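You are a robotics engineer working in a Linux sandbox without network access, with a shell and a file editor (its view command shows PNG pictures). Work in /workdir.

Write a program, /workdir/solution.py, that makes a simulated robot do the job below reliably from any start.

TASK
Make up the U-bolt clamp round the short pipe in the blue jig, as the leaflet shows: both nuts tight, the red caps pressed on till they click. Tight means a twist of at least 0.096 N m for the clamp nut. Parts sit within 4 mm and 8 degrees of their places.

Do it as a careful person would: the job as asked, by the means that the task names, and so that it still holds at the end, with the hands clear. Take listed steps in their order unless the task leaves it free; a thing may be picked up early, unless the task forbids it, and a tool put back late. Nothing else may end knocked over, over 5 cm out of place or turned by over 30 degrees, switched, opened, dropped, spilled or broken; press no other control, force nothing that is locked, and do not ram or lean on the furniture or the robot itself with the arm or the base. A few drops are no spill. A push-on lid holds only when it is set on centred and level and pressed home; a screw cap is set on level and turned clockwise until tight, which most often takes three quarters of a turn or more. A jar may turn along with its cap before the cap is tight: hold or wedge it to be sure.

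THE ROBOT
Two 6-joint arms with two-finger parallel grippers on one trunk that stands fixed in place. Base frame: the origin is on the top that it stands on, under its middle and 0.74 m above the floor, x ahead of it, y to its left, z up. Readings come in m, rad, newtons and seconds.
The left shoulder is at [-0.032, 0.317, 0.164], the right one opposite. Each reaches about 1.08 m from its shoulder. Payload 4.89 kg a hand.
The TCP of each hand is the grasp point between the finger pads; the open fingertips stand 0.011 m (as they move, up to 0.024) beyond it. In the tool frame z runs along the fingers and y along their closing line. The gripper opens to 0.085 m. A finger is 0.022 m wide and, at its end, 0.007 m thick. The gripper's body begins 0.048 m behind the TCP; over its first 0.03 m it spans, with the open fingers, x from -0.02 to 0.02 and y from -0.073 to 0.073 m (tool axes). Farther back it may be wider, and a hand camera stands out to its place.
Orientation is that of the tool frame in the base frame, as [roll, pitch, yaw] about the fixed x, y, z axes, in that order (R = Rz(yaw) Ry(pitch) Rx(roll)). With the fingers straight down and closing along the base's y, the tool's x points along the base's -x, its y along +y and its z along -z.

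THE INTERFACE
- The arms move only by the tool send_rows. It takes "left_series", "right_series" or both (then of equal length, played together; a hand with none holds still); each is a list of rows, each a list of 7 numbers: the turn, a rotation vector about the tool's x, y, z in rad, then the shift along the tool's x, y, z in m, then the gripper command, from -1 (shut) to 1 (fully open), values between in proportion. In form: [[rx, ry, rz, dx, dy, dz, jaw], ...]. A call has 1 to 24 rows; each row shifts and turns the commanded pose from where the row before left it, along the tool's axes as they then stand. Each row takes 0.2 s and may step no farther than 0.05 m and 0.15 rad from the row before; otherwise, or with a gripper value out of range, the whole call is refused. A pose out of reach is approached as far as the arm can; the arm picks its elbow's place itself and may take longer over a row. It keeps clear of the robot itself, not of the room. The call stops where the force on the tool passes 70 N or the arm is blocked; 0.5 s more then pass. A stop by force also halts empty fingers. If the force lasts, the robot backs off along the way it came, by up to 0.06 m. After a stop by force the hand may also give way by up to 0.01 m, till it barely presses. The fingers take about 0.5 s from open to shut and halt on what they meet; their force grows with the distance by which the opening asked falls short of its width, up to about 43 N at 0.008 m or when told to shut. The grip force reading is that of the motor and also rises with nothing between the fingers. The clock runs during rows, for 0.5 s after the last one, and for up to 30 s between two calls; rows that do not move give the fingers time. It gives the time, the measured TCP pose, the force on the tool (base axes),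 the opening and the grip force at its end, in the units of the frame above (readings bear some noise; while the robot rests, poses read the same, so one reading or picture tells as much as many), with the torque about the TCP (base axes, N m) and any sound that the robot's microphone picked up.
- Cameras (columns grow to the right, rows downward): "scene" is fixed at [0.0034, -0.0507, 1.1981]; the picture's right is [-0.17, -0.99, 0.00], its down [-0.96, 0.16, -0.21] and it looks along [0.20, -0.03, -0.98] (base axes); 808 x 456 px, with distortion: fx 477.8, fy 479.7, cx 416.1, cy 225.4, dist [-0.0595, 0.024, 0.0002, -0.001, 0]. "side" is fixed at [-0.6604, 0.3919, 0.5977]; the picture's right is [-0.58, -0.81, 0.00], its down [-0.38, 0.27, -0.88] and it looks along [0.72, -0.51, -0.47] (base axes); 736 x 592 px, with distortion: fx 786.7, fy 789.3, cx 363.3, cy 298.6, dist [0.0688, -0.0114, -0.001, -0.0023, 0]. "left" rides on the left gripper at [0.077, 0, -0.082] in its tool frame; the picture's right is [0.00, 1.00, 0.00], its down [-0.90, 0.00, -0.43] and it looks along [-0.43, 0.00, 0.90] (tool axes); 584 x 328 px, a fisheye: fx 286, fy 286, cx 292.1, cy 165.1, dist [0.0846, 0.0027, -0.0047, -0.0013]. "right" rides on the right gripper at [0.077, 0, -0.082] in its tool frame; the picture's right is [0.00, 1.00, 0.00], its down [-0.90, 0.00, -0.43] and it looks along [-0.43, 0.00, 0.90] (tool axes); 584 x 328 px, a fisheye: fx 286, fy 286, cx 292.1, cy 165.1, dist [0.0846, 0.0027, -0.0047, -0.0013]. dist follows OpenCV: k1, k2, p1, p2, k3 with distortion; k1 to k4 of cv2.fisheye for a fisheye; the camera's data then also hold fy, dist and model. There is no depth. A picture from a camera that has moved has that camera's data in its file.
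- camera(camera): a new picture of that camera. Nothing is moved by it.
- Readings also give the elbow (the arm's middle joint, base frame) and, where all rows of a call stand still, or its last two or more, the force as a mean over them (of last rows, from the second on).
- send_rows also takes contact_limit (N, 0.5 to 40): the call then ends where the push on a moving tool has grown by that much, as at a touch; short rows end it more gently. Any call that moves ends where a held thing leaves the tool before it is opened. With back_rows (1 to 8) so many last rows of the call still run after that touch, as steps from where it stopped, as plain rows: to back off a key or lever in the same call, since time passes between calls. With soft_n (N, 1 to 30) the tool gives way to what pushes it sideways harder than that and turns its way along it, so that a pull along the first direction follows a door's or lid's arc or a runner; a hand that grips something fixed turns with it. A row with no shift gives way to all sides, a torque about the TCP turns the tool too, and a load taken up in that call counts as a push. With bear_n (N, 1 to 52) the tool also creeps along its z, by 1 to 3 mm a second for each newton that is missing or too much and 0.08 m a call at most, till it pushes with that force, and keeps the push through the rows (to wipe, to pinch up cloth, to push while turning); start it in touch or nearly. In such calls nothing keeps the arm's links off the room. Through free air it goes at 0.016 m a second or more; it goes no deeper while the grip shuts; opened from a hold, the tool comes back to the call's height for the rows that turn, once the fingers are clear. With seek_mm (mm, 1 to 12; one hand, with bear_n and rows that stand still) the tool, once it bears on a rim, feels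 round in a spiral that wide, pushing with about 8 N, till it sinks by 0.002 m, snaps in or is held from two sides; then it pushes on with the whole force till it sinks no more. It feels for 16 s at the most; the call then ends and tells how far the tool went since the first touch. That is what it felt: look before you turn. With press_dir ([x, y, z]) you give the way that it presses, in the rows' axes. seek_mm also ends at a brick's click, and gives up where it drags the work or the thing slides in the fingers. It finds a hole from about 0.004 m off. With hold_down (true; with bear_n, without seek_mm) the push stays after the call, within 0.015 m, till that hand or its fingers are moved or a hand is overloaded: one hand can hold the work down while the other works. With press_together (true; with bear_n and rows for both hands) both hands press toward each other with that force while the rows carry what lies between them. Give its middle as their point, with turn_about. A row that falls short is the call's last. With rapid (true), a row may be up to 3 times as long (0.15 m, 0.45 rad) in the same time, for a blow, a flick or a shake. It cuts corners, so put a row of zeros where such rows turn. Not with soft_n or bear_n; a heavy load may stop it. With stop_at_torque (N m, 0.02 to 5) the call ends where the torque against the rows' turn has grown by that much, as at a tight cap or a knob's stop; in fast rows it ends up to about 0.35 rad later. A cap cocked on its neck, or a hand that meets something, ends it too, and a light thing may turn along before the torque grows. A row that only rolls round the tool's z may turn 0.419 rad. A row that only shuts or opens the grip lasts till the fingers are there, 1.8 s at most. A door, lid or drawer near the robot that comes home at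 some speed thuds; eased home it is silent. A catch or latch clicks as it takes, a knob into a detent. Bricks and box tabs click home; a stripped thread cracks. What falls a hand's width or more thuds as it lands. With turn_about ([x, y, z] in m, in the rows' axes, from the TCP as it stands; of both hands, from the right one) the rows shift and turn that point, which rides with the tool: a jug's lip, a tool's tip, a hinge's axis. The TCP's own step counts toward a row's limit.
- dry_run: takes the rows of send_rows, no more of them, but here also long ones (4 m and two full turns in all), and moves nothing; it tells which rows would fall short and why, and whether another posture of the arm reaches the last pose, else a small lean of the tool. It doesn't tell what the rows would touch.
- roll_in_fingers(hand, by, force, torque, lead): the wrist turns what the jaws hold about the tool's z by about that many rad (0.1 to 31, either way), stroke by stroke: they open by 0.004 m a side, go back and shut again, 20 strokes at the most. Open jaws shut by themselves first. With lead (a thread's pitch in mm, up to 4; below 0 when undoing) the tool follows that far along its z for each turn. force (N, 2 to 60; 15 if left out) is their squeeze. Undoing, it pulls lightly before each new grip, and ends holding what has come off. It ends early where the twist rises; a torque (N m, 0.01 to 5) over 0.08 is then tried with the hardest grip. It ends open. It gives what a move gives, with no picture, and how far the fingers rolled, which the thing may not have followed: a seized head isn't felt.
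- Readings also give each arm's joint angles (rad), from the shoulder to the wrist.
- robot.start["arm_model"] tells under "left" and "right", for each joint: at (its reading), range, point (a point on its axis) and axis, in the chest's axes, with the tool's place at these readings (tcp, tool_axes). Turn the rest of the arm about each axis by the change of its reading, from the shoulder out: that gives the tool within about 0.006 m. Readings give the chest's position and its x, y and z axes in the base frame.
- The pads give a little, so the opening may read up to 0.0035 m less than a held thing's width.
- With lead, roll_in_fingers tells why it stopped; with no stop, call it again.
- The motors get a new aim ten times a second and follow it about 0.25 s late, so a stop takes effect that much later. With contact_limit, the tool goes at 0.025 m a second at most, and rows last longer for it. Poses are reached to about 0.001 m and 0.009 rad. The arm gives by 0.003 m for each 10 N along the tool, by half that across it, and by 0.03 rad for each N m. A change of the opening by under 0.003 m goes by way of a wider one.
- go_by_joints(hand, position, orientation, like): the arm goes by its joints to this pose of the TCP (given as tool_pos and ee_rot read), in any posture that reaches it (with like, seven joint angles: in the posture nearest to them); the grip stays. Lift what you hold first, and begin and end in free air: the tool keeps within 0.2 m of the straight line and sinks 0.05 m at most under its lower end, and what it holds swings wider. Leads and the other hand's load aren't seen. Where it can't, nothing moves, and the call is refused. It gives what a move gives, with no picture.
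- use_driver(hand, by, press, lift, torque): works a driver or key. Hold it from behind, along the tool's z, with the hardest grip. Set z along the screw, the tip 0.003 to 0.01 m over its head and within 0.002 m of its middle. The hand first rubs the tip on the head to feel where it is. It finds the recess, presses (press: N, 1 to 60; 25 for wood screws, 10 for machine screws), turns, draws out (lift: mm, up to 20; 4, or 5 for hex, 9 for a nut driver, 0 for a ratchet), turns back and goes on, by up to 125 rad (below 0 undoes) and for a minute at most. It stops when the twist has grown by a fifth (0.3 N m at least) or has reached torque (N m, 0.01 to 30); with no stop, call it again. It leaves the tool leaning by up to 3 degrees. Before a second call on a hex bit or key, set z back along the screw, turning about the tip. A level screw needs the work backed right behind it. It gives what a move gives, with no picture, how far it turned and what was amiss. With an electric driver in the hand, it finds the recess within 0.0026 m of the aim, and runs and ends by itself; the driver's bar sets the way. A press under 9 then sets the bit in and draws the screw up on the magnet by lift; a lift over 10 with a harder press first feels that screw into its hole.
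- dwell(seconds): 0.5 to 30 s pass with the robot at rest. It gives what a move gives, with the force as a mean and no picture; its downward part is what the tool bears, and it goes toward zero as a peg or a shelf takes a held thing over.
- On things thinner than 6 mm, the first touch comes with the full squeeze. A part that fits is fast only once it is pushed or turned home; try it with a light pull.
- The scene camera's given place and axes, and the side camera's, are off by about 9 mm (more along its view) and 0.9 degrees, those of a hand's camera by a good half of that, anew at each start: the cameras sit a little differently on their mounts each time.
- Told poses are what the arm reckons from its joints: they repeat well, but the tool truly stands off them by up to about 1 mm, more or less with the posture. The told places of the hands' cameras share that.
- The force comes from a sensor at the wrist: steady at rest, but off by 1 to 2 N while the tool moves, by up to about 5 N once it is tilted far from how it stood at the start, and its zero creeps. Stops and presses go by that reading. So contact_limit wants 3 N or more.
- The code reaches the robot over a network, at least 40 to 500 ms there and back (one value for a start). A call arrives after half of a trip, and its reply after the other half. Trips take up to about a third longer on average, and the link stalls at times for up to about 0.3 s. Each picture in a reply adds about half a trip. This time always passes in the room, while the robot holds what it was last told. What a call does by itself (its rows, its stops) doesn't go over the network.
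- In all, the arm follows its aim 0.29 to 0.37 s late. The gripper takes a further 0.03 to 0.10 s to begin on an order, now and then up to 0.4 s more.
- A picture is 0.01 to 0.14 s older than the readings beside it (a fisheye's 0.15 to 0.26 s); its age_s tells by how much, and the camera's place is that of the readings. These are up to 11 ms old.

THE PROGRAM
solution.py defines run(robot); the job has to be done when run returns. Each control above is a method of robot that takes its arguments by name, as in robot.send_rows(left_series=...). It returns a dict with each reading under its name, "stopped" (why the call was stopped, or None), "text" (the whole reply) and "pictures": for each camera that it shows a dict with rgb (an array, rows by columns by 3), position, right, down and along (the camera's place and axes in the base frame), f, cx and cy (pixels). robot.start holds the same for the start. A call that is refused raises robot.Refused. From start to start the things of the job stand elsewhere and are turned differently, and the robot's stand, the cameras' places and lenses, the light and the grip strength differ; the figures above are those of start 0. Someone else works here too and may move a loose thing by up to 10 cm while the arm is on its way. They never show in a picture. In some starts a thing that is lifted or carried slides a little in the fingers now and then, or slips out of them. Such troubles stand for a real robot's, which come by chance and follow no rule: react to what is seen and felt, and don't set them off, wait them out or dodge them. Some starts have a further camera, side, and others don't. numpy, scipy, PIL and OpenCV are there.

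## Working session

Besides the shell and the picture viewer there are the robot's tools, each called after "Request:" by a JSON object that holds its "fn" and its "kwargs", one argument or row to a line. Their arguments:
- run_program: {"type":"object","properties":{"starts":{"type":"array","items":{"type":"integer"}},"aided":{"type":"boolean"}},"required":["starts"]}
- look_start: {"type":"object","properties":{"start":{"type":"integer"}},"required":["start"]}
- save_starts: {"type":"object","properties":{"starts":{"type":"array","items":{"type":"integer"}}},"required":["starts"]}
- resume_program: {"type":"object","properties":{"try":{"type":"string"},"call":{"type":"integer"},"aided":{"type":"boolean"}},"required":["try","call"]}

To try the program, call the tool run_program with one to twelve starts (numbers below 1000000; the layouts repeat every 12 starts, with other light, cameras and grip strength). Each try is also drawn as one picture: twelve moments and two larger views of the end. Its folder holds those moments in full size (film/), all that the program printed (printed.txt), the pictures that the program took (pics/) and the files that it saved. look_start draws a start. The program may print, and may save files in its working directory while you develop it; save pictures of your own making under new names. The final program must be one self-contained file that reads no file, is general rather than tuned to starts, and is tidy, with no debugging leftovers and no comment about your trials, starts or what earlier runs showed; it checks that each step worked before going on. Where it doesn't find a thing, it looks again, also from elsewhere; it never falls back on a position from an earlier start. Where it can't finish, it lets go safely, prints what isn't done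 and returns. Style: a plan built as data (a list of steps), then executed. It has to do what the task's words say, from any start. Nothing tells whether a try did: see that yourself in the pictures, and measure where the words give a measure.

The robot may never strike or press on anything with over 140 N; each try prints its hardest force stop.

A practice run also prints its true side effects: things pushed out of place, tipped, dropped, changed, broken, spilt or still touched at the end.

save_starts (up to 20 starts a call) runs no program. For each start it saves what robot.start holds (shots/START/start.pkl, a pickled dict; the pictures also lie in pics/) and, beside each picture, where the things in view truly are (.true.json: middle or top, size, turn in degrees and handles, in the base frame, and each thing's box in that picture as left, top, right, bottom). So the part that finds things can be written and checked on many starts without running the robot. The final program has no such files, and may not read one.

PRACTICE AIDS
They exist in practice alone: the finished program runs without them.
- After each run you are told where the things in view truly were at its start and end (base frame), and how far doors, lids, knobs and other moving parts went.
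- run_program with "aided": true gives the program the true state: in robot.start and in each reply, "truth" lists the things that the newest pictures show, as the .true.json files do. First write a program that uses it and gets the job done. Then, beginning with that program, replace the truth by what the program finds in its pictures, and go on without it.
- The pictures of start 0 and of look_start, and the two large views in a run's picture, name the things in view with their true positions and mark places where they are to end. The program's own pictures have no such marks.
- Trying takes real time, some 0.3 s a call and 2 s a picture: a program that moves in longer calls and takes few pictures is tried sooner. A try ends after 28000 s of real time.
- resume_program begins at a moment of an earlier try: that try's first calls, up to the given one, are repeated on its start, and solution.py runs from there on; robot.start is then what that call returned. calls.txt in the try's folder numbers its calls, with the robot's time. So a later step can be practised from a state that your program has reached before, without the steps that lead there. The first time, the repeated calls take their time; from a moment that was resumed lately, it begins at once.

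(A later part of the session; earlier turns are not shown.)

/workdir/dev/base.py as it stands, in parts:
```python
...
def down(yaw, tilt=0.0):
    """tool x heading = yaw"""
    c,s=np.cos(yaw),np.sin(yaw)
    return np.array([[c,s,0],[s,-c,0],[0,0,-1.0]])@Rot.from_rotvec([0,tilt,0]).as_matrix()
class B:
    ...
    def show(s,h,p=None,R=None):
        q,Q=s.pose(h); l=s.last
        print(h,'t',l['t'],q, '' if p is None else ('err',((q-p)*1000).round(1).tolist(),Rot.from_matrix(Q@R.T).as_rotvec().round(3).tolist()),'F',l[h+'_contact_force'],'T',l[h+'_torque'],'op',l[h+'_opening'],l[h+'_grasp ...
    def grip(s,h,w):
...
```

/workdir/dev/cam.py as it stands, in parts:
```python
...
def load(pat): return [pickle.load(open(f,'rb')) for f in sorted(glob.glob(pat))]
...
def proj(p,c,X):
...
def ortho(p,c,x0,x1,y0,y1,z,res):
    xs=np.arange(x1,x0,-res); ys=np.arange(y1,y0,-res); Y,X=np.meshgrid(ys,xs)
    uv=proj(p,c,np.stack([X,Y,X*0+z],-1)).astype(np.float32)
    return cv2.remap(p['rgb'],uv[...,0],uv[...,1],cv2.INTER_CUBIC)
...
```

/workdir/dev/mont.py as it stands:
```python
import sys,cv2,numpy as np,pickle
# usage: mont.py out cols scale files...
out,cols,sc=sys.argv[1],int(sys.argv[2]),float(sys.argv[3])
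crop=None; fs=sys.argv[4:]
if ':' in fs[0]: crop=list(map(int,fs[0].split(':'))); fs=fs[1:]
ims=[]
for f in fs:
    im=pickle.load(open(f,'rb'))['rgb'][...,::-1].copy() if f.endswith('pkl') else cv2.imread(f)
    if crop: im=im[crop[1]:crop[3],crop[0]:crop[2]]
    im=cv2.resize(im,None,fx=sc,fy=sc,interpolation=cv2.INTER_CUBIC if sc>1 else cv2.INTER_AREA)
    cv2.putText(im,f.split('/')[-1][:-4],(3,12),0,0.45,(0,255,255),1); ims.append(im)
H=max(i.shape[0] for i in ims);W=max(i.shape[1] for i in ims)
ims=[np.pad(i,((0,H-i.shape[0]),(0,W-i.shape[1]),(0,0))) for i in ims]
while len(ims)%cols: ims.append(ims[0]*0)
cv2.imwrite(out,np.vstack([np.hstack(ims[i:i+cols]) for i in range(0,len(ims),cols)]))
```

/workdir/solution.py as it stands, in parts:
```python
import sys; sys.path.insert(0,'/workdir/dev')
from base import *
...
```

```bash
cd /workdir; cut -c1-330 runs/004_start0/printed.txt | sed 's/"left joints allow a turn about the tool.s z of": //; s/ op 0.0853//' | head -52; python3 dev/mont.py pics/m0.png 4 0.75 runs/004_start0/shot0[01]*.pkl runs/004_start0/shot02[2-5]*.pkl
```

```text
left t 1.9 [0.1995 0.0508 0.32  ] ('err', [-0.5, 0.8, 0.0], [-0.002, -0.003, 0.0]) F [-0.1, 0.3, -0.3] T [-0.01, -0.01, 0.0] 0.0 stop None {[3.84, -2.094]}
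zero rows
left t 3.1 [0.2    0.0505 0.3199]  F [-0.1, -0.2, 0.3] T [0.03, -0.01, 0.0] 0.0 stop None {[3.84, -2.094]}
left t 4.2 [0.1999 0.0505 0.32  ]  F [0.1, -0.3, 0.4] T [0.05, 0.02, 0.0] 0.1 stop None {[3.84, -2.094]}
left t 5.3 [0.2    0.0505 0.32  ]  F [0.2, 0.1, 0.0] T [0.0, 0.02, -0.01] 0.1 stop None {[3.84, -2.094]}
small steps
left t 6.3 [0.2    0.0505 0.32  ]  F [0.0, 0.0, 0.0] T [0.0, 0.01, -0.01] 0.0 stop None {[3.84, -2.094]}
left t 7.2 [0.2    0.0505 0.32  ]  F [-0.2, 0.1, -0.2] T [-0.01, -0.02, 0.0] 0.2 stop None {[3.84, -2.094]}
left t 8.2 [0.1989 0.0506 0.3196]  F [0.5, 0.0, 0.5] T [0.0, 0.08, 0.0] 0.1 stop None {[3.84, -2.094]}
left t 9.1 [0.199  0.0506 0.3196]  F [0.3, -0.1, -0.1] T [0.03, 0.06, 0.0] 0.0 stop None {[3.84, -2.094]}
left t 10.0 [0.199  0.0506 0.3196]  F [0.2, 0.1, 0.0] T [0.0, 0.03, -0.01] 0.0 stop None {[3.84, -2.094]}
left t 11.0 [0.199  0.0506 0.3196]  F [0.3, -0.2, 0.2] T [0.04, 0.05, 0.0] 0.0 stop None {[3.84, -2.094]}
left t 11.9 [0.2001 0.0504 0.3197]  F [0.0, 0.8, -0.1] T [-0.12, 0.0, 0.0] 0.1 stop None {[3.84, -2.094]}
left t 12.9 [0.2    0.0505 0.3197]  F [0.2, 0.7, -0.3] T [-0.1, 0.02, -0.02] 0.1 stop None {[3.84, -2.094]}
left t 13.8 [0.1988 0.0505 0.3197]  F [0.1, 0.3, -0.2] T [-0.06, 0.0, -0.01] 0.1 stop None {[3.84, -2.094]}
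left t 14.8 [0.1978 0.0509 0.3195]  F [0.3, 0.3, 0.0] T [-0.04, 0.05, 0.0] 0.0 stop None {[3.84, -2.094]}
left t 15.7 [0.1988 0.0505 0.3195]  F [0.1, 0.0, -0.4] T [-0.01, 0.01, 0.01] 0.1 stop None {[3.84, -2.094]}
left t 16.6 [0.2001 0.0506 0.3201]  F [-0.5, 0.5, -0.7] T [-0.06, -0.07, -0.01] 0.1 stop None {[3.84, -2.094]}
left t 19.8 [ 1.594e-01 -1.000e-04  1.995e-01] ('err', [-0.6, -0.1, -0.5], [0.005, 0.0, 0.0]) F [0.2, 0.5, 0.8] T [-0.08, 0.02, 0.01] 0.1 stop None {[2.443, -3.491]}
left t 21.5 [ 0.1398 -0.0795  0.099 ] ('err', [-0.2, 0.6, 0.1], [-0.003, 0.003, -0.001]) F [-1.0, 0.6, -0.8] T [-0.06, -0.17, -0.04] 0.0 stop None {[2.618, -3.316]}
left t 23.3 [ 0.1401 -0.0577  0.1119] ('err', [0.1, -0.2, 1.3], [0.0, -0.002, 0.0]) F [-0.4, 0.0, -0.4] T [0.0, -0.05, 0.0] 0.1 stop None {[2.618, -3.491]}
left t 25.0 [ 0.1399 -0.0285  0.1145] ('err', [-0.1, -0.3, -0.6], [0.001, -0.001, 0.001]) F [-0.2, -0.4, -0.2] T [0.08, -0.01, -0.01] 0.1 stop None {[2.443, -3.491]}
left t 27.6 [ 0.1211 -0.0499  0.1104] ('err', [0.2, -0.2, -0.2], [0.004, 0.001, -0.004]) F [-0.5, 0.2, 0.2] T [-0.03, -0.06, 0.0] 0.1 stop None {[1.745, -4.189]}
left t 29.3 [ 0.1048 -0.066   0.0992] ('err', [-0.3, -0.1, 0.3], [-0.006, -0.003, 0.003]) F [0.1, 0.9, -0.3] T [-0.11, -0.01, -0.01] 0.1 stop None {[1.92, -4.014]}
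left t 32.7 [ 0.1739 -0.067   0.0984] ('err', [0.6, 0.3, -0.5], [0.0, 0.002, -0.003]) F [-1.4, 0.0, -0.3] T [-0.03, -0.19, -0.01] 0.0 stop None {[3.142, -2.793]}
left t 34.4 [ 0.1578 -0.0502  0.1109] ('err', [-0.5, 0.3, 0.3], [0.001, 0.002, 0.0]) F [-0.3, 0.4, -0.6] T [-0.05, -0.06, -0.01] 0.1 stop None {[3.142, -2.793]}
left t 37.0 [ 0.1902 -0.0306  0.0989] ('err', [0.1, -0.6, 0.0], [-0.001, -0.003, 0.001]) F [-0.6, 0.3, -0.4] T [-0.04, -0.05, 0.04] 0.0 stop None {[3.84, -2.094]}
left t 38.7 [ 0.2141 -0.0302  0.1006] ('err', [-0.1, -0.2, 0.5], [-0.001, -0.001, -0.003]) F [-1.3, 0.5, 0.3] T [-0.09, -0.13, 0.07] 0.2 stop None {[3.665, -2.269]}
left t 41.1 [ 0.2269 -0.0341  0.0998] ('err', [-4.6, -4.1, 24.8], [-0.023, -0.09, 0.005]) F [-1.7, 0.1, -0.6] T [-0.01, -0.06, 0.03] 0.0 stop stopped in row 4 (left hand): the arm was blocked (forearm on something outside); the commanded pose is now the measured one {[3
left t 43.9 [0.173  0.0079 0.0994] ('err', [0.3, 0.0, 0.5], [-0.0, -0.0, 0.0]) F [0.3, 0.3, 0.5] T [-0.01, 0.04, -0.01] 0.0 stop None {[4.712, -1.396], 'hardest press of base, trunk or arm so far': '77 N', 'stops so far': 1}
left t 45.6 [ 0.1576 -0.0092  0.1099] ('err', [-0.4, 0.0, -0.7], [-0.004, -0.001, 0.0]) F [-0.4, 0.1, -0.6] T [-0.01, -0.05, -0.02] 0.1 stop None {[4.887, -1.047], 'hardest press of base, trunk or arm so far': '77 N', 'stops so far': 1}
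left t 47.7 [ 0.14   -0.0025  0.1102] ('err', [-0.3, 0.0, -0.4], [0.003, -0.004, 0.002]) F [-0.2, -0.2, -0.4] T [0.05, -0.02, -0.01] 0.2 stop None {[5.585, -0.349], 'hardest press of base, trunk or arm so far': '77 N', 'stops so far': 1}
left t 49.5 [ 0.1398 -0.0354  0.1151] ('err', [-0.1, 0.7, 0.2], [0.003, 0.0, -0.007]) F [-0.9, 0.8, -1.1] T [-0.06, -0.16, -0.04] 0.1 stop None {[5.76, -0.175], 'hardest press of base, trunk or arm so far': '77 N', 'stops so far': 1}
left t 52.9 [ 0.1404 -0.0004  0.2004] ('err', [0.4, -0.4, 0.4], [-0.004, 0.005, 0.004]) F [-0.2, -0.2, -0.2] T [0.03, -0.03, -0.01] 0.0 stop None {[4.014, -1.92], 'hardest press of base, trunk or arm so far': '77 N', 'stops so far': 1}
left t 54.9 [ 0.1726 -0.1512  0.1099] ('err', [-6.4, 30.8, 17.6], [-0.002, -0.0, 0.006]) F [-0.6, 0.8, -0.1] T [-0.12, -0.08, 0.02] 0.1 stop None {'left hand out of reach, approached as far as the arm can': 'row 6 (row 6: the arm would meet the other arm; short by 0.036 m and 0.0 rad)', "left joints allow a turn about 
left t 56.0 [ 0.1727 -0.1511  0.1101] ('err', [24.5, 30.9, 21.6], [-0.005, 0.5, 0.005]) F [-0.3, 0.2, 0.0] T [-0.04, -0.04, 0.02] 0.0 stop None {'left hand out of reach, approached as far as the arm can': 'row 1 (row 1: the arm would meet the other arm; short by 0.011 m and 0.122 rad)', "left joints allow a turn about 
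left t 57.1 [ 0.1727 -0.1511  0.1101] ('err', [-1.6, 38.2, 17.8], [-0.003, 0.002, 1.147]) F [-0.5, 0.6, 0.2] T [-0.1, -0.07, 0.01] 0.0 stop None {'left hand out of reach, approached as far as the arm can': 'row 1 (row 1: the arm would meet the other arm; short by 0.005 m and 0.122 rad)', "left joints allow a turn about
left t 59.1 [ 0.1806 -0.0005  0.1996] ('err', [0.6, -0.5, -0.4], [0.002, -0.002, -0.004]) F [-0.1, -0.3, -0.8] T [0.07, -0.03, 0.01] 0.2 stop None {[4.014, -2.094], 'hardest press of base, trunk or arm so far': '77 N', 'stops so far': 1}
left t 60.6 [0.2002 0.1459 0.2004] ('err', [0.2, -0.1, 0.4], [0.002, -0.002, -0.004]) F [-0.2, 0.4, 0.5] T [-0.05, -0.04, 0.0] 0.1 stop None {[3.665, -2.269], 'hardest press of base, trunk or arm so far': '77 N', 'stops so far': 1}
left t 62.0 [0.2143 0.1463 0.1325] ('err', [-0.7, 0.3, 0.2], [0.002, 0.005, 0.006]) F [-0.6, 0.2, -0.1] T [-0.03, -0.11, 0.0] 0.1 stop None {[3.665, -2.443], 'hardest press of base, trunk or arm so far': '77 N', 'stops so far': 1}
left t 64.3 [0.2033 0.1355 0.1283] ('err', [19.1, -10.5, -0.2], [0.008, 0.261, 0.017]) F [-0.5, 0.8, 0.0] T [-0.1, -0.08, -0.03] 0.1 stop stopped in row 4 (left hand): the arm was blocked (forearm on something outside); the commanded pose is now the measured one {[3.84,
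left t 67.3 [0.2106 0.1385 0.1323] ('err', [0.3, -0.2, -0.0], [-0.003, 0.002, -0.003]) F [-0.6, 0.4, 0.4] T [-0.06, -0.09, -0.01] 0.0 stop None {[2.443, -3.491], 'hardest press of base, trunk or arm so far': '280 N', 'stops so far': 2}
left t 70.1 [0.199  0.0995 0.2995] ('err', [-1.0, -0.5, -0.5], [0.002, 0.0, 0.002]) F [0.0, 0.1, -0.2] T [-0.02, 0.0, 0.0] 0.2 stop None {[3.84, -2.269], 'hardest press of base, trunk or arm so far': '280 N', 'stops so far': 2}
left t 71.7 [0.1989 0.0995 0.2995]  F [0.1, 0.2, 0.0] T [-0.02, 0.0, -0.01] op 0.0605 0.0 stop None {[3.84, -2.269], 'hardest press of base, trunk or arm so far': '280 N', 'stops so far': 2}
left t 73.0 [0.1989 0.0995 0.2994]  F [-0.5, 0.5, -0.5] T [-0.06, -0.06, -0.01] op 0.0403 0.0 stop None {[3.84, -2.269], 'hardest press of base, trunk or arm so far': '280 N', 'stops so far': 2}
left t 74.4 [0.1989 0.0995 0.2994]  F [0.0, 0.6, -0.1] T [-0.08, 0.0, 0.0] op 0.0205 0.0 stop None {[3.84, -2.269], 'hardest press of base, trunk or arm so far': '280 N', 'stops so far': 2}
left t 75.7 [0.1989 0.0995 0.2994]  F [-0.4, 0.0, -0.1] T [0.02, -0.05, -0.01] op 0.0 31.8 stop None {[3.84, -2.269], 'hardest press of base, trunk or arm so far': '280 N', 'stops so far': 2}
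left t 77.3 [0.1989 0.0995 0.2993]  F [-0.3, 0.2, -0.2] T [-0.02, -0.05, -0.01] 0.0 stop None {[3.84, -2.269], 'hardest press of base, trunk or arm so far': '280 N', 'stops so far': 2}
left t 79.5 [0.4505 0.4203 0.4   ]  F [-0.7, 0.1, 0.0] T [0.0, -0.1, 0.01] 0.1 stop None {'hardest press of base, trunk or arm so far': '280 N', 'stops so far': 2}
[-0.351, -0.284, 0.0, 1.676, 1.391, 1.569, -0.349]
right t 82.8 [ 0.2508 -0.1004  0.3606] ('err', [0.8, -0.4, 0.6], [-0.004, -0.003, -0.002]) F [1.1, 0.2, -0.1] T [0.05, 0.12, 0.02] 0.2 stop None {"right joints allow a turn about the tool's z of": [2.269, -3.665], 'hardest press of base, trunk or arm so far': '280 N', 'stops so far': 2}
right t 86.0 [0.0991 0.1659 0.2013] ('err', [-0.9, 0.9, 1.3], [0.002, 0.008, -0.0]) F [0.6, 0.1, 0.1] T [0.02, 0.06, 0.03] 0.0 stop None {"right joints allow a turn about the tool's z of": [0.524, -0.524], 'hardest press of base, trunk or arm so far': '280 N', 'stops so far': 2}
```

View /workdir/pics/m0.png

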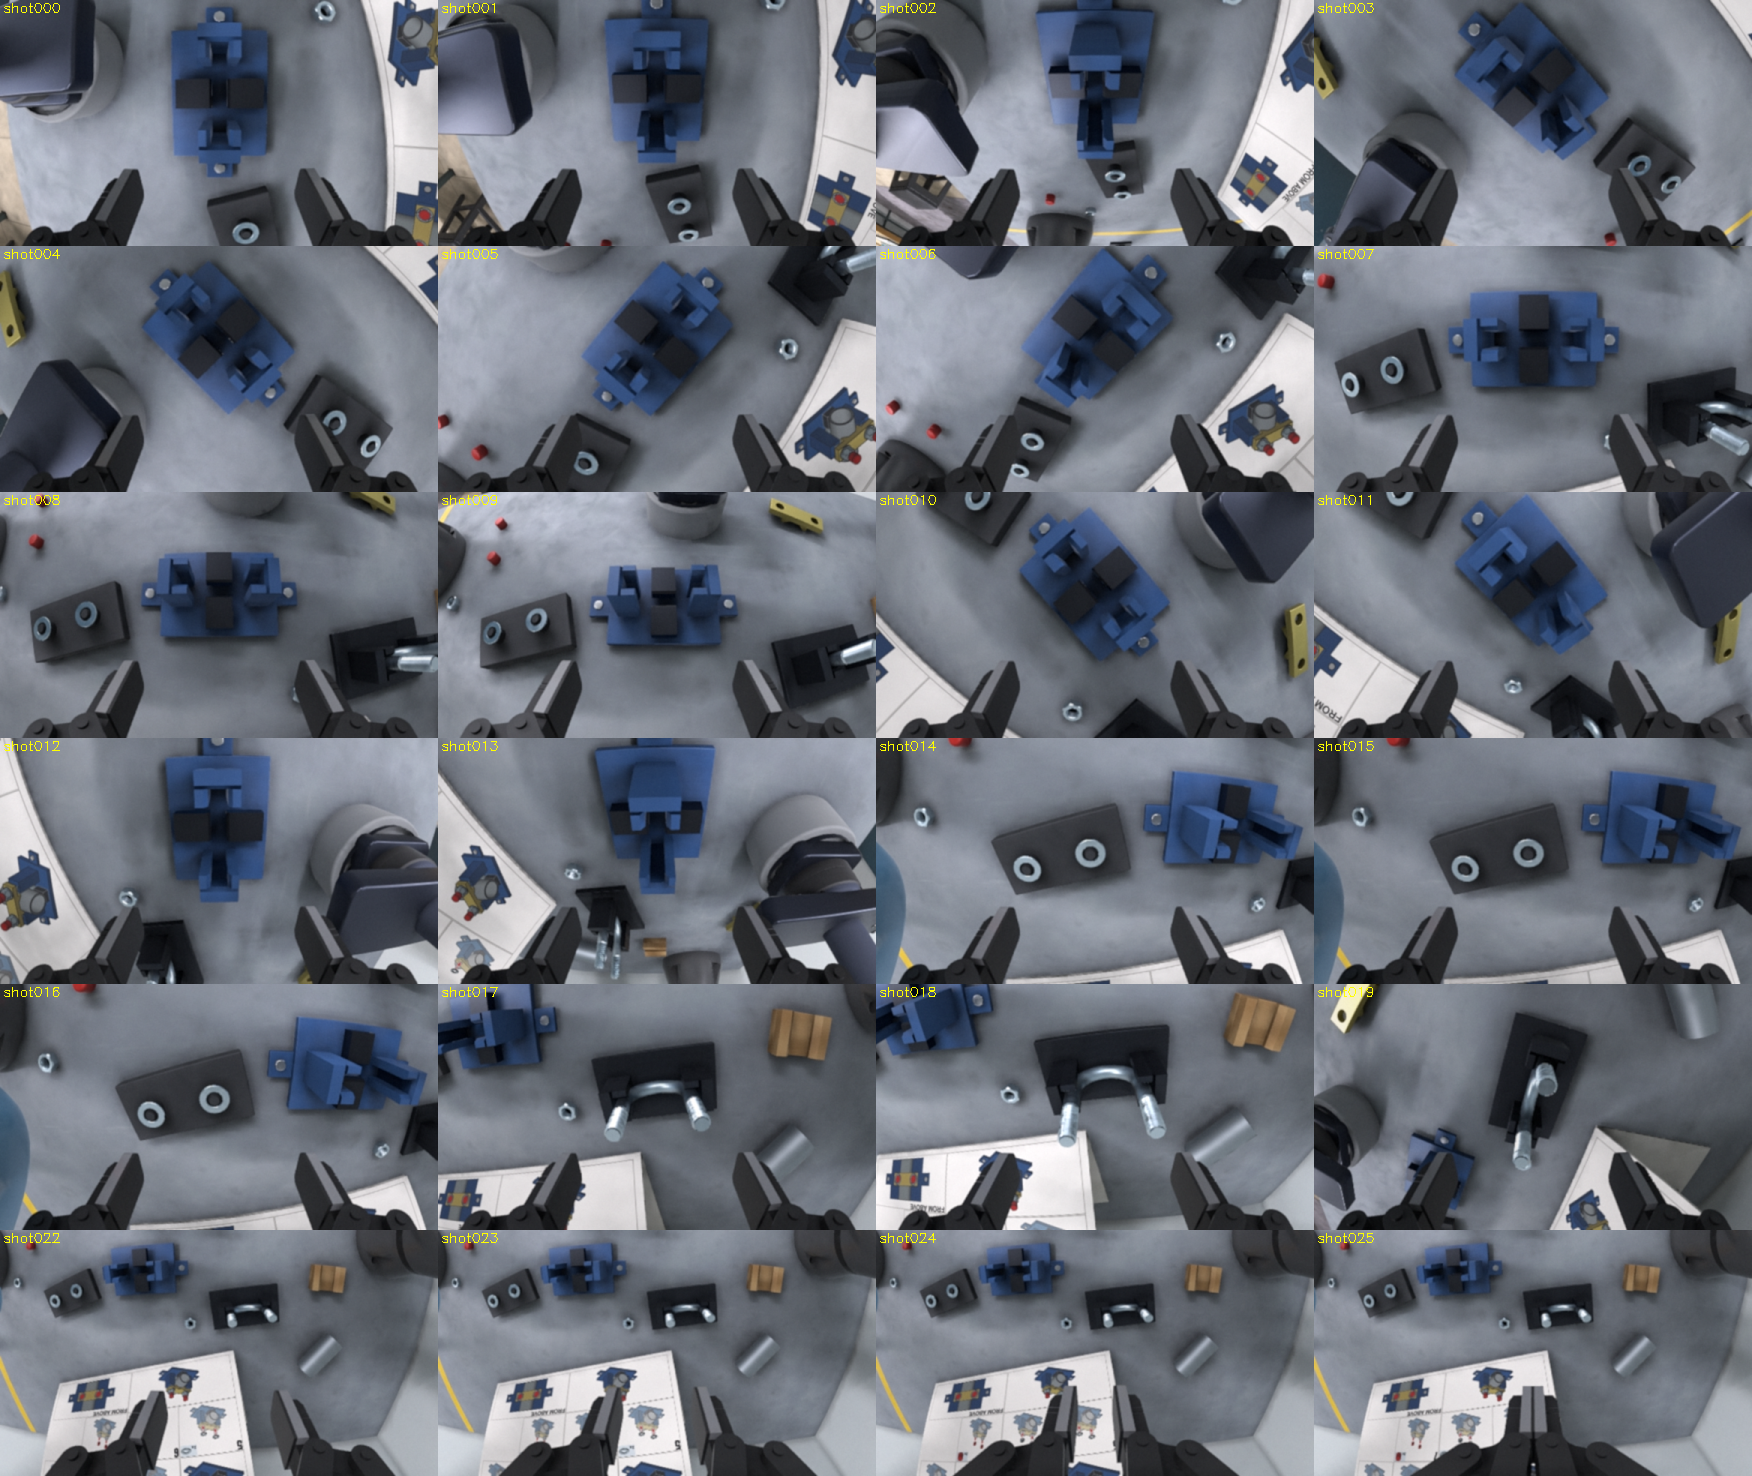

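View /workdir/runs/004_start0/film.png

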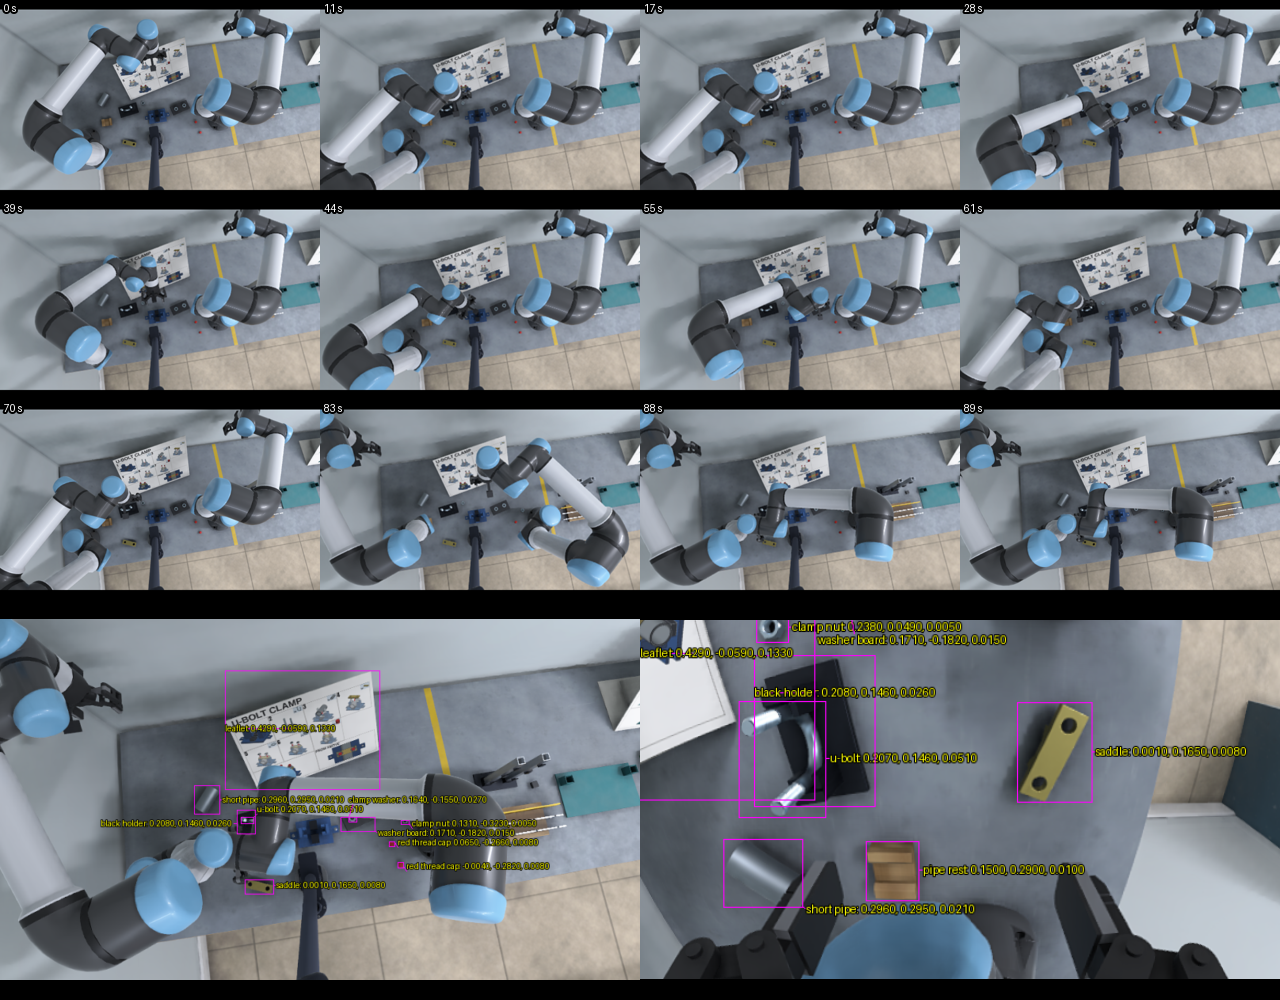

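```bash
cd /workdir; cat > /tmp/a.py <<'E'
import sys; sys.path.insert(0,'/workdir/dev')
from cam import *
ims=[]
for i in range(12):
    best=None
    for j in (i,i+12):
        if j>19: continue
        d=pickle.load(open(f'shots/{j}/start.pkl','rb'))
        for c in('scene','side'):
            p=d['pictures'][c]; uv=proj(p,np.zeros(6),[0.55,0.6,0]); ok=0<uv[0]<p['rgb'].shape[1] and 0<uv[1]<p['rgb'].shape[0]
            s=-p['along'][2]+ok
            if best is None or s>best[0]: best=(s,p,j,c)
    im=ortho(best[1],np.zeros(6),-0.3,0.8,-0.9,0.8,0,0.003)[...,::-1].copy()
    for x in np.arange(-0.2,0.8,0.1):
        for y in np.arange(-0.8,0.8,0.1): cv2.circle(im,(round((0.8-y)/.003),round((0.8-x)/.003)),1 if abs(x)+abs(y)>0.01 else 3,(0,0,255),-1)
    cv2.putText(im,str(best[2:]),(3,14),0,0.5,(0,255,255)); ims.append(im)
cv2.imwrite('pics/m0.png',np.vstack([np.hstack(ims[i:i+3]) for i in range(0,12,3)]))
E
python3 /tmp/a.py; python3 dev/mont.py pics/m1.png 4 0.55 shots/1[2-9]/pics/000_s*.png
```

```text
(no output)
```

View /workdir/pics/m0.png

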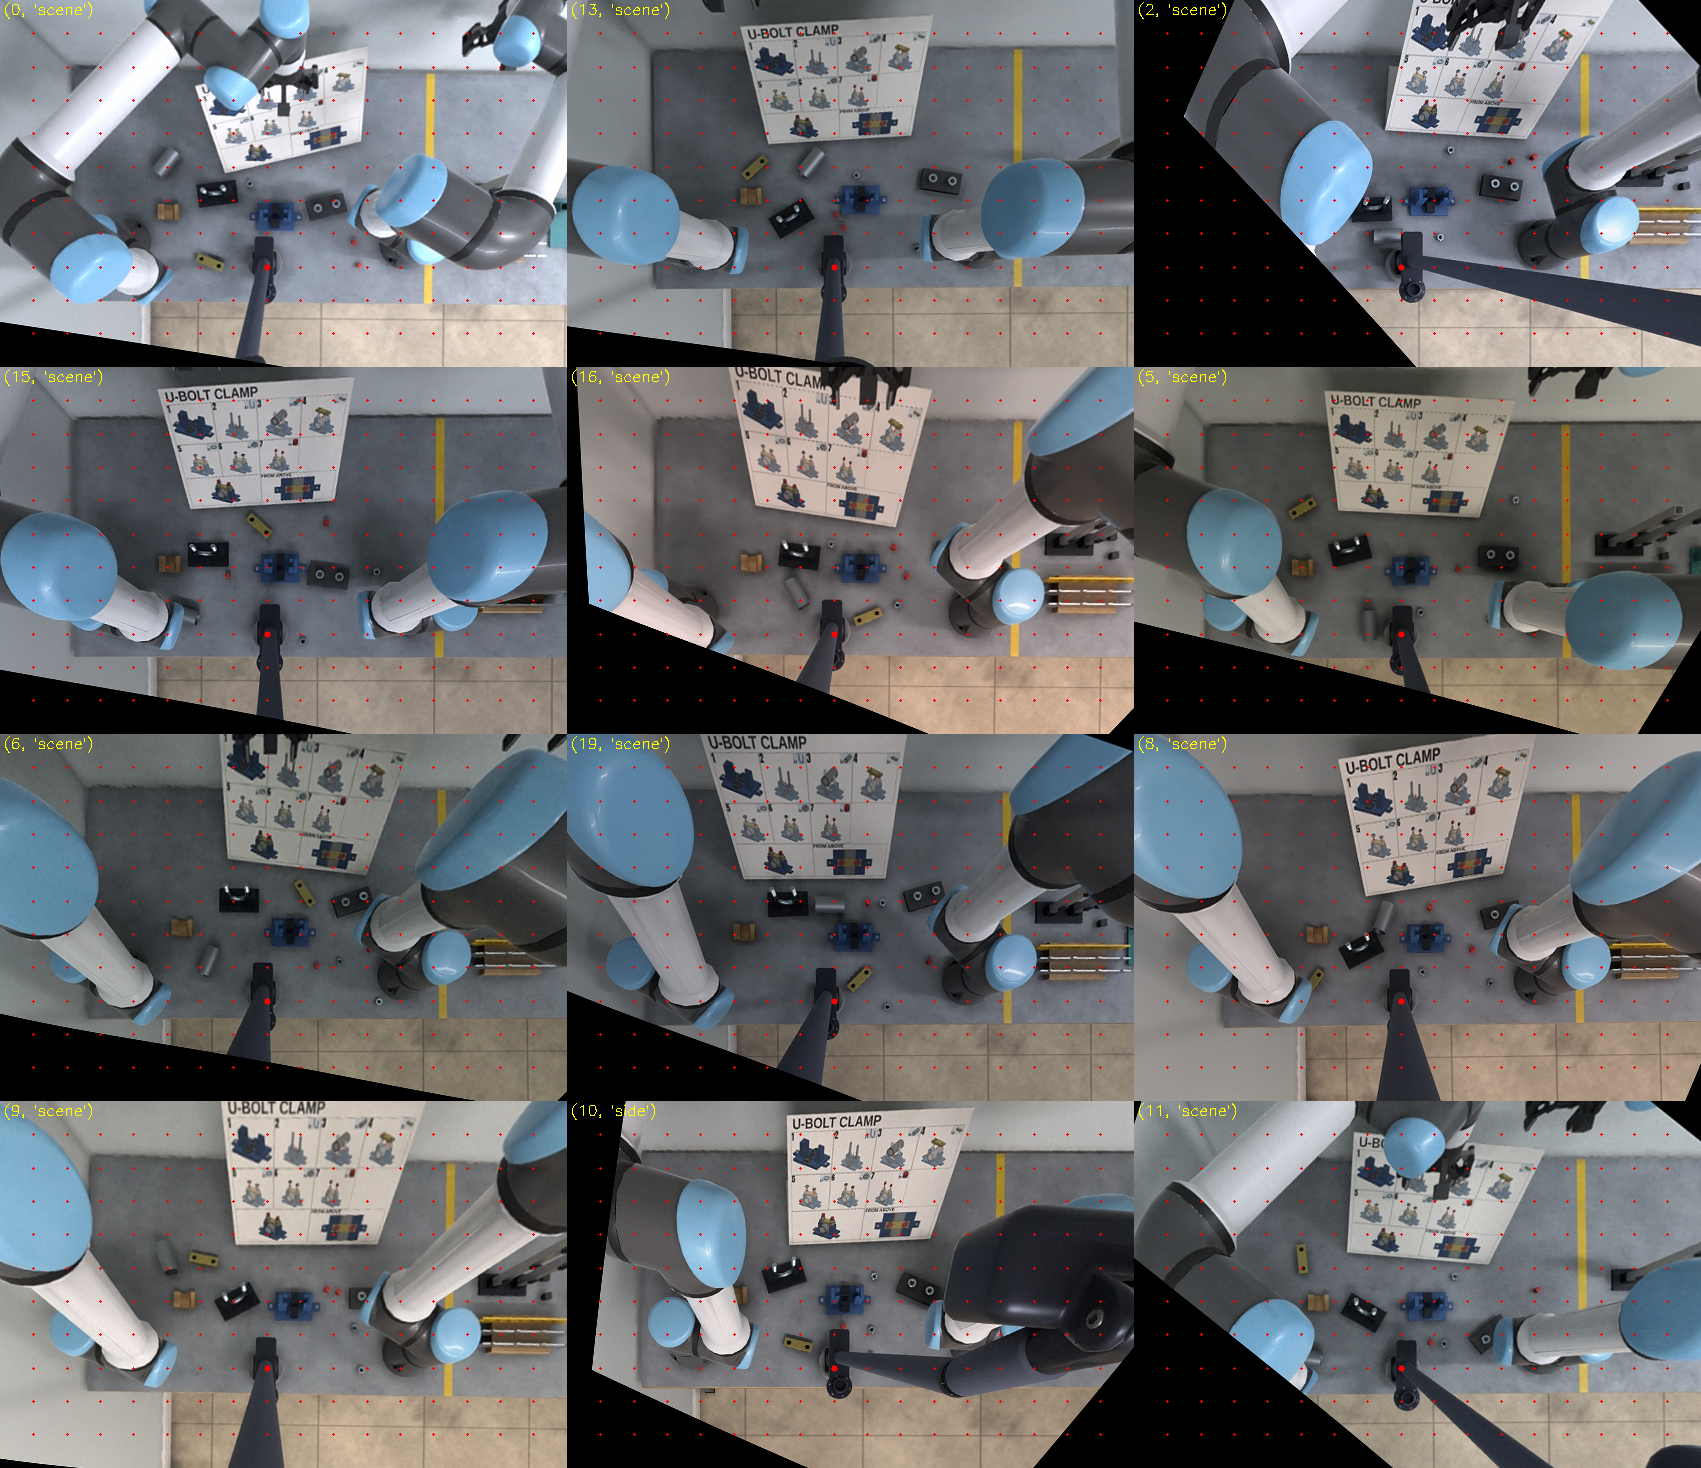

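View /workdir/pics/m1.png

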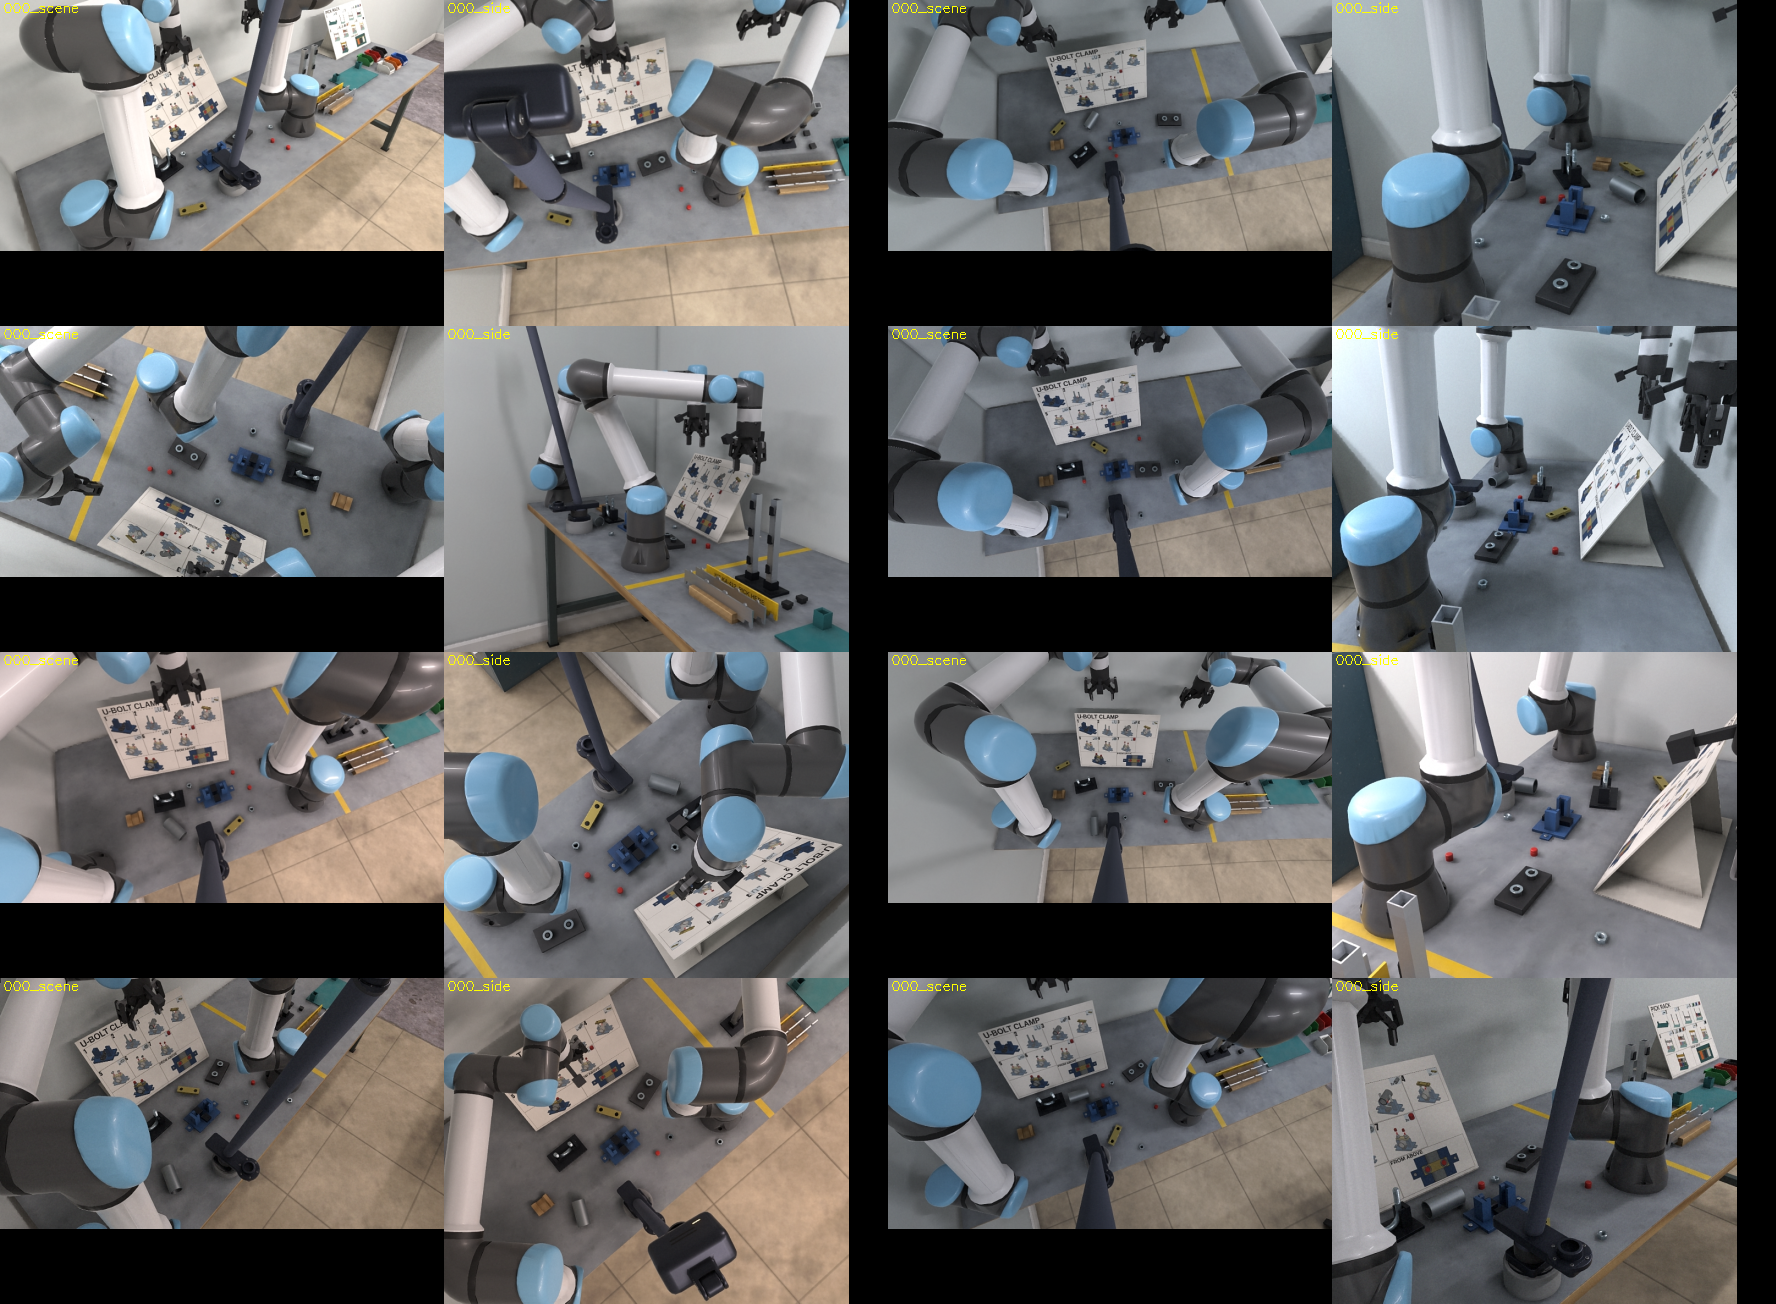

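```bash
cd /workdir; cat > dev/kin.py <<'E'
import numpy as np
UP=np.array([0,0,1.0]); SIDE={'left':1,'right':-1}
def fk(h,q):
    s=SIDE[h]; q=np.atleast_2d(q); q1,q2,q3,q4,q5,q6=[q[:,i:i+1] for i in range(6)]
    B=np.array([0.06,0.42*s,0.164])+0*q1
    u=np.hstack([np.cos(q1),-s*np.sin(q1),0*q1]); v=np.hstack([-np.sin(q1),-s*np.cos(q1),0*q1])
    a=np.sin(q2)*u+np.cos(q2)*UP; b=np.sin(q2+q3)*u+np.cos(q2+q3)*UP
    E=B+0.007*v+0.425*a; W1=E+0.392*b; W2=W1+0.127*v; p=q2+q3-q4
    w=np.cos(p)*u-np.sin(p)*UP; n=-np.sin(p)*u-np.cos(p)*UP; W3=W2+0.1*w
    z=np.sin(q5)*n+np.cos(q5)*v; x=-np.cos(q6)*w+s*np.sin(q6)*np.cross(z,w); y=np.cross(z,x); T=W3+0.242*z
    caps=[(B-0.1*UP,B+0.02*UP,.06),(B+.038*v,B+.158*v,.06),(B+.138*v,B+.138*v+.4*a,.05),(E+.02*v,E+.14*v,.055),(E+.01*b,E+.39*b,.038),(W1-.02*v,W1+.12*v,.04),(W2-.01*w,W2+.11*w,.04),(W3-.02*z,W3+.1*z,.04),(T-.14*z,T-.09*z,.04),(T-.11*z,T-.082*z+.077*x,.015),(T-.07*z+.05*y,T+.045*y,.014),(T-.07*z-.05*y,T-.045*y,.014)]
    return T,np.stack([x,y,z],-1),caps
def ik(h,p,R,flip=1):
    s=SIDE[h]; z=R[:,2]; W3=p-0.242*z-np.array([0.06,0.42*s,0.164])
    q1=np.arctan2(-s*W3[1],W3[0])-np.arcsin(0.134/np.hypot(*W3[:2]))
    if q1<-2.2: q1+=2*np.pi
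    u=np.array([np.cos(q1),-s*np.sin(q1),0]); v=np.array([-np.sin(q1),-s*np.cos(q1),0])
    q5=flip*np.arccos(z@v); n=(z-np.cos(q5)*v)/np.sin(q5); a=np.arctan2(-n@u,-n[2]); w=np.cos(a)*u-np.sin(a)*UP
    W2=W3-0.1*w; r,hh=W2@u,W2[2]; q3=np.arccos((r*r+hh*hh-.425**2-.392**2)/(2*.425*.392))
    q2=np.arctan2(r,hh)-np.arctan2(.392*np.sin(q3),.425+.392*np.cos(q3))
    q4=(q2+q3-a+1.3)%(2*np.pi)-1.3
    return np.array([q1,q2,q3,q4,q5,np.arctan2(s*R[:,0]@np.cross(z,w),-R[:,0]@w)])
def segd(a,b,c,d):
    t=np.linspace(0,1,60)[:,None]; P=a+(b-a)*t; k=np.clip((P-c)@(d-c).ravel()/np.sum((d-c)**2),0,1)[:,None]
    return np.linalg.norm(P-c-k*(d-c),axis=1).min()
E
cat > /tmp/a.py <<'E'
import sys; sys.path.insert(0,'/workdir/dev')
from cam import *; from kin import *; from base import down
np.set_printoptions(precision=4,suppress=True)
for j in (0,5):
  d=pickle.load(open(f'shots/{j}/start.pkl','rb'))
  for h in SIDE:
    m=d['arm_model'][h]; q=np.delete(m['at'],2); T,R,c=fk(h,q); print(T-[0,0,.164]-m['tcp'],np.abs(R[0].T-m['tool_axes']).max(), ik(h,T[0],R[0])-q)
R=Rot.from_rotvec([0.008,0.261,0.017]).as_matrix()@down(np.pi,-0.5); q=ik('left',np.array([0.2033,0.1355,0.1283]),R); print(q,[max(a[0,1],b[0,1])+r for a,b,r in fk('left',q)[2]][:5])
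def gap(ql,qr):
    A=fk('left',ql)[2];B=fk('right',qr)[2]
    print(sorted((round(segd(a[0],a[1],b[0],b[1])-a[2]-b[2],3),i,j) for i,a in enumerate(A) for j,b in enumerate(B))[:3])
gap(ik('left',np.array([0.1726,-0.1512,0.1099]),down(np.pi)),np.array([-0.532,-0.096,1.885,1.789,1.571,-0.532]))
gap(np.array([-0.347,-0.284,1.676,1.393,1.573,-0.346]),np.array([1.292,0.257,1.702,1.958,1.564,-0.279]))
ims=[]
for j,c in[(12,'scene'),(14,'side'),(19,'side'),(3,'side')]:
    d=pickle.load(open(f'shots/{j}/start.pkl','rb')); p=d['pictures'][c]; im=p['rgb'][...,::-1].copy()
    caps=[k for h in SIDE for k in fk(h,np.delete(d[h+'_joint angles'],2))[2]]+[(np.array([[0,0,.1]]),np.array([[-.2,0,.9]]),.018),(np.array([[-.05,0,.1]]),np.array([[.05,0,.1]]),.027)]
    for a,b,r in caps:
        m=np.zeros(im.shape[:2],np.uint8)
        for t in np.linspace(0,1,40):
            X=(a+(b-a)*t)[0]; dd=(X-p['position'])@p['along']; uv=proj(p,np.zeros(6),X)
            if dd>0.1 and np.abs(uv).max()<1100: cv2.circle(m,tuple(uv.astype(int).tolist()),int(r*p['f']/dd),1,-1)
        cv2.drawContours(im,cv2.findContours(m,0,1)[0],-1,(0,0,255))
    ims.append(np.pad(im,((0,592-im.shape[0]),(0,808-im.shape[1]),(0,0))))
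cv2.imwrite('pics/m0.png',np.vstack([np.hstack(ims[:2]),np.hstack(ims[2:])]))
E
python3 /tmp/a.py
```

```text
[[0. 0. 0.]] 8.70534814263167e-05 [-0.  0. -0. -0.  0. -0.]
[[-0.     -0.0001 -0.    ]] 0.0001999150393220629 [0. 0. 0. 0. 0. 0.]
[[0.     0.0001 0.0001]] 0.00010230254643213746 [ 0. -0.  0.  0.  0. -0.]
[[0.0001 0.     0.    ]] 7.997485125220702e-05 [-0. -0.  0. -0.  0. -0.]
[ 0.8179 -0.3898  2.5234  2.2887  1.7537  0.8182] [np.float64(0.48), np.float64(0.45401613613697867), np.float64(0.4865613378942471), np.float64(0.57439430873932), np.float64(0.5648986384498286)]
[(np.float64(0.016), 11, 1), (np.float64(0.041), 8, 1), (np.float64(0.044), 11, 2)]
[(np.float64(0.015), 2, 6), (np.float64(0.021), 2, 7), (np.float64(0.021), 2, 8)]
```

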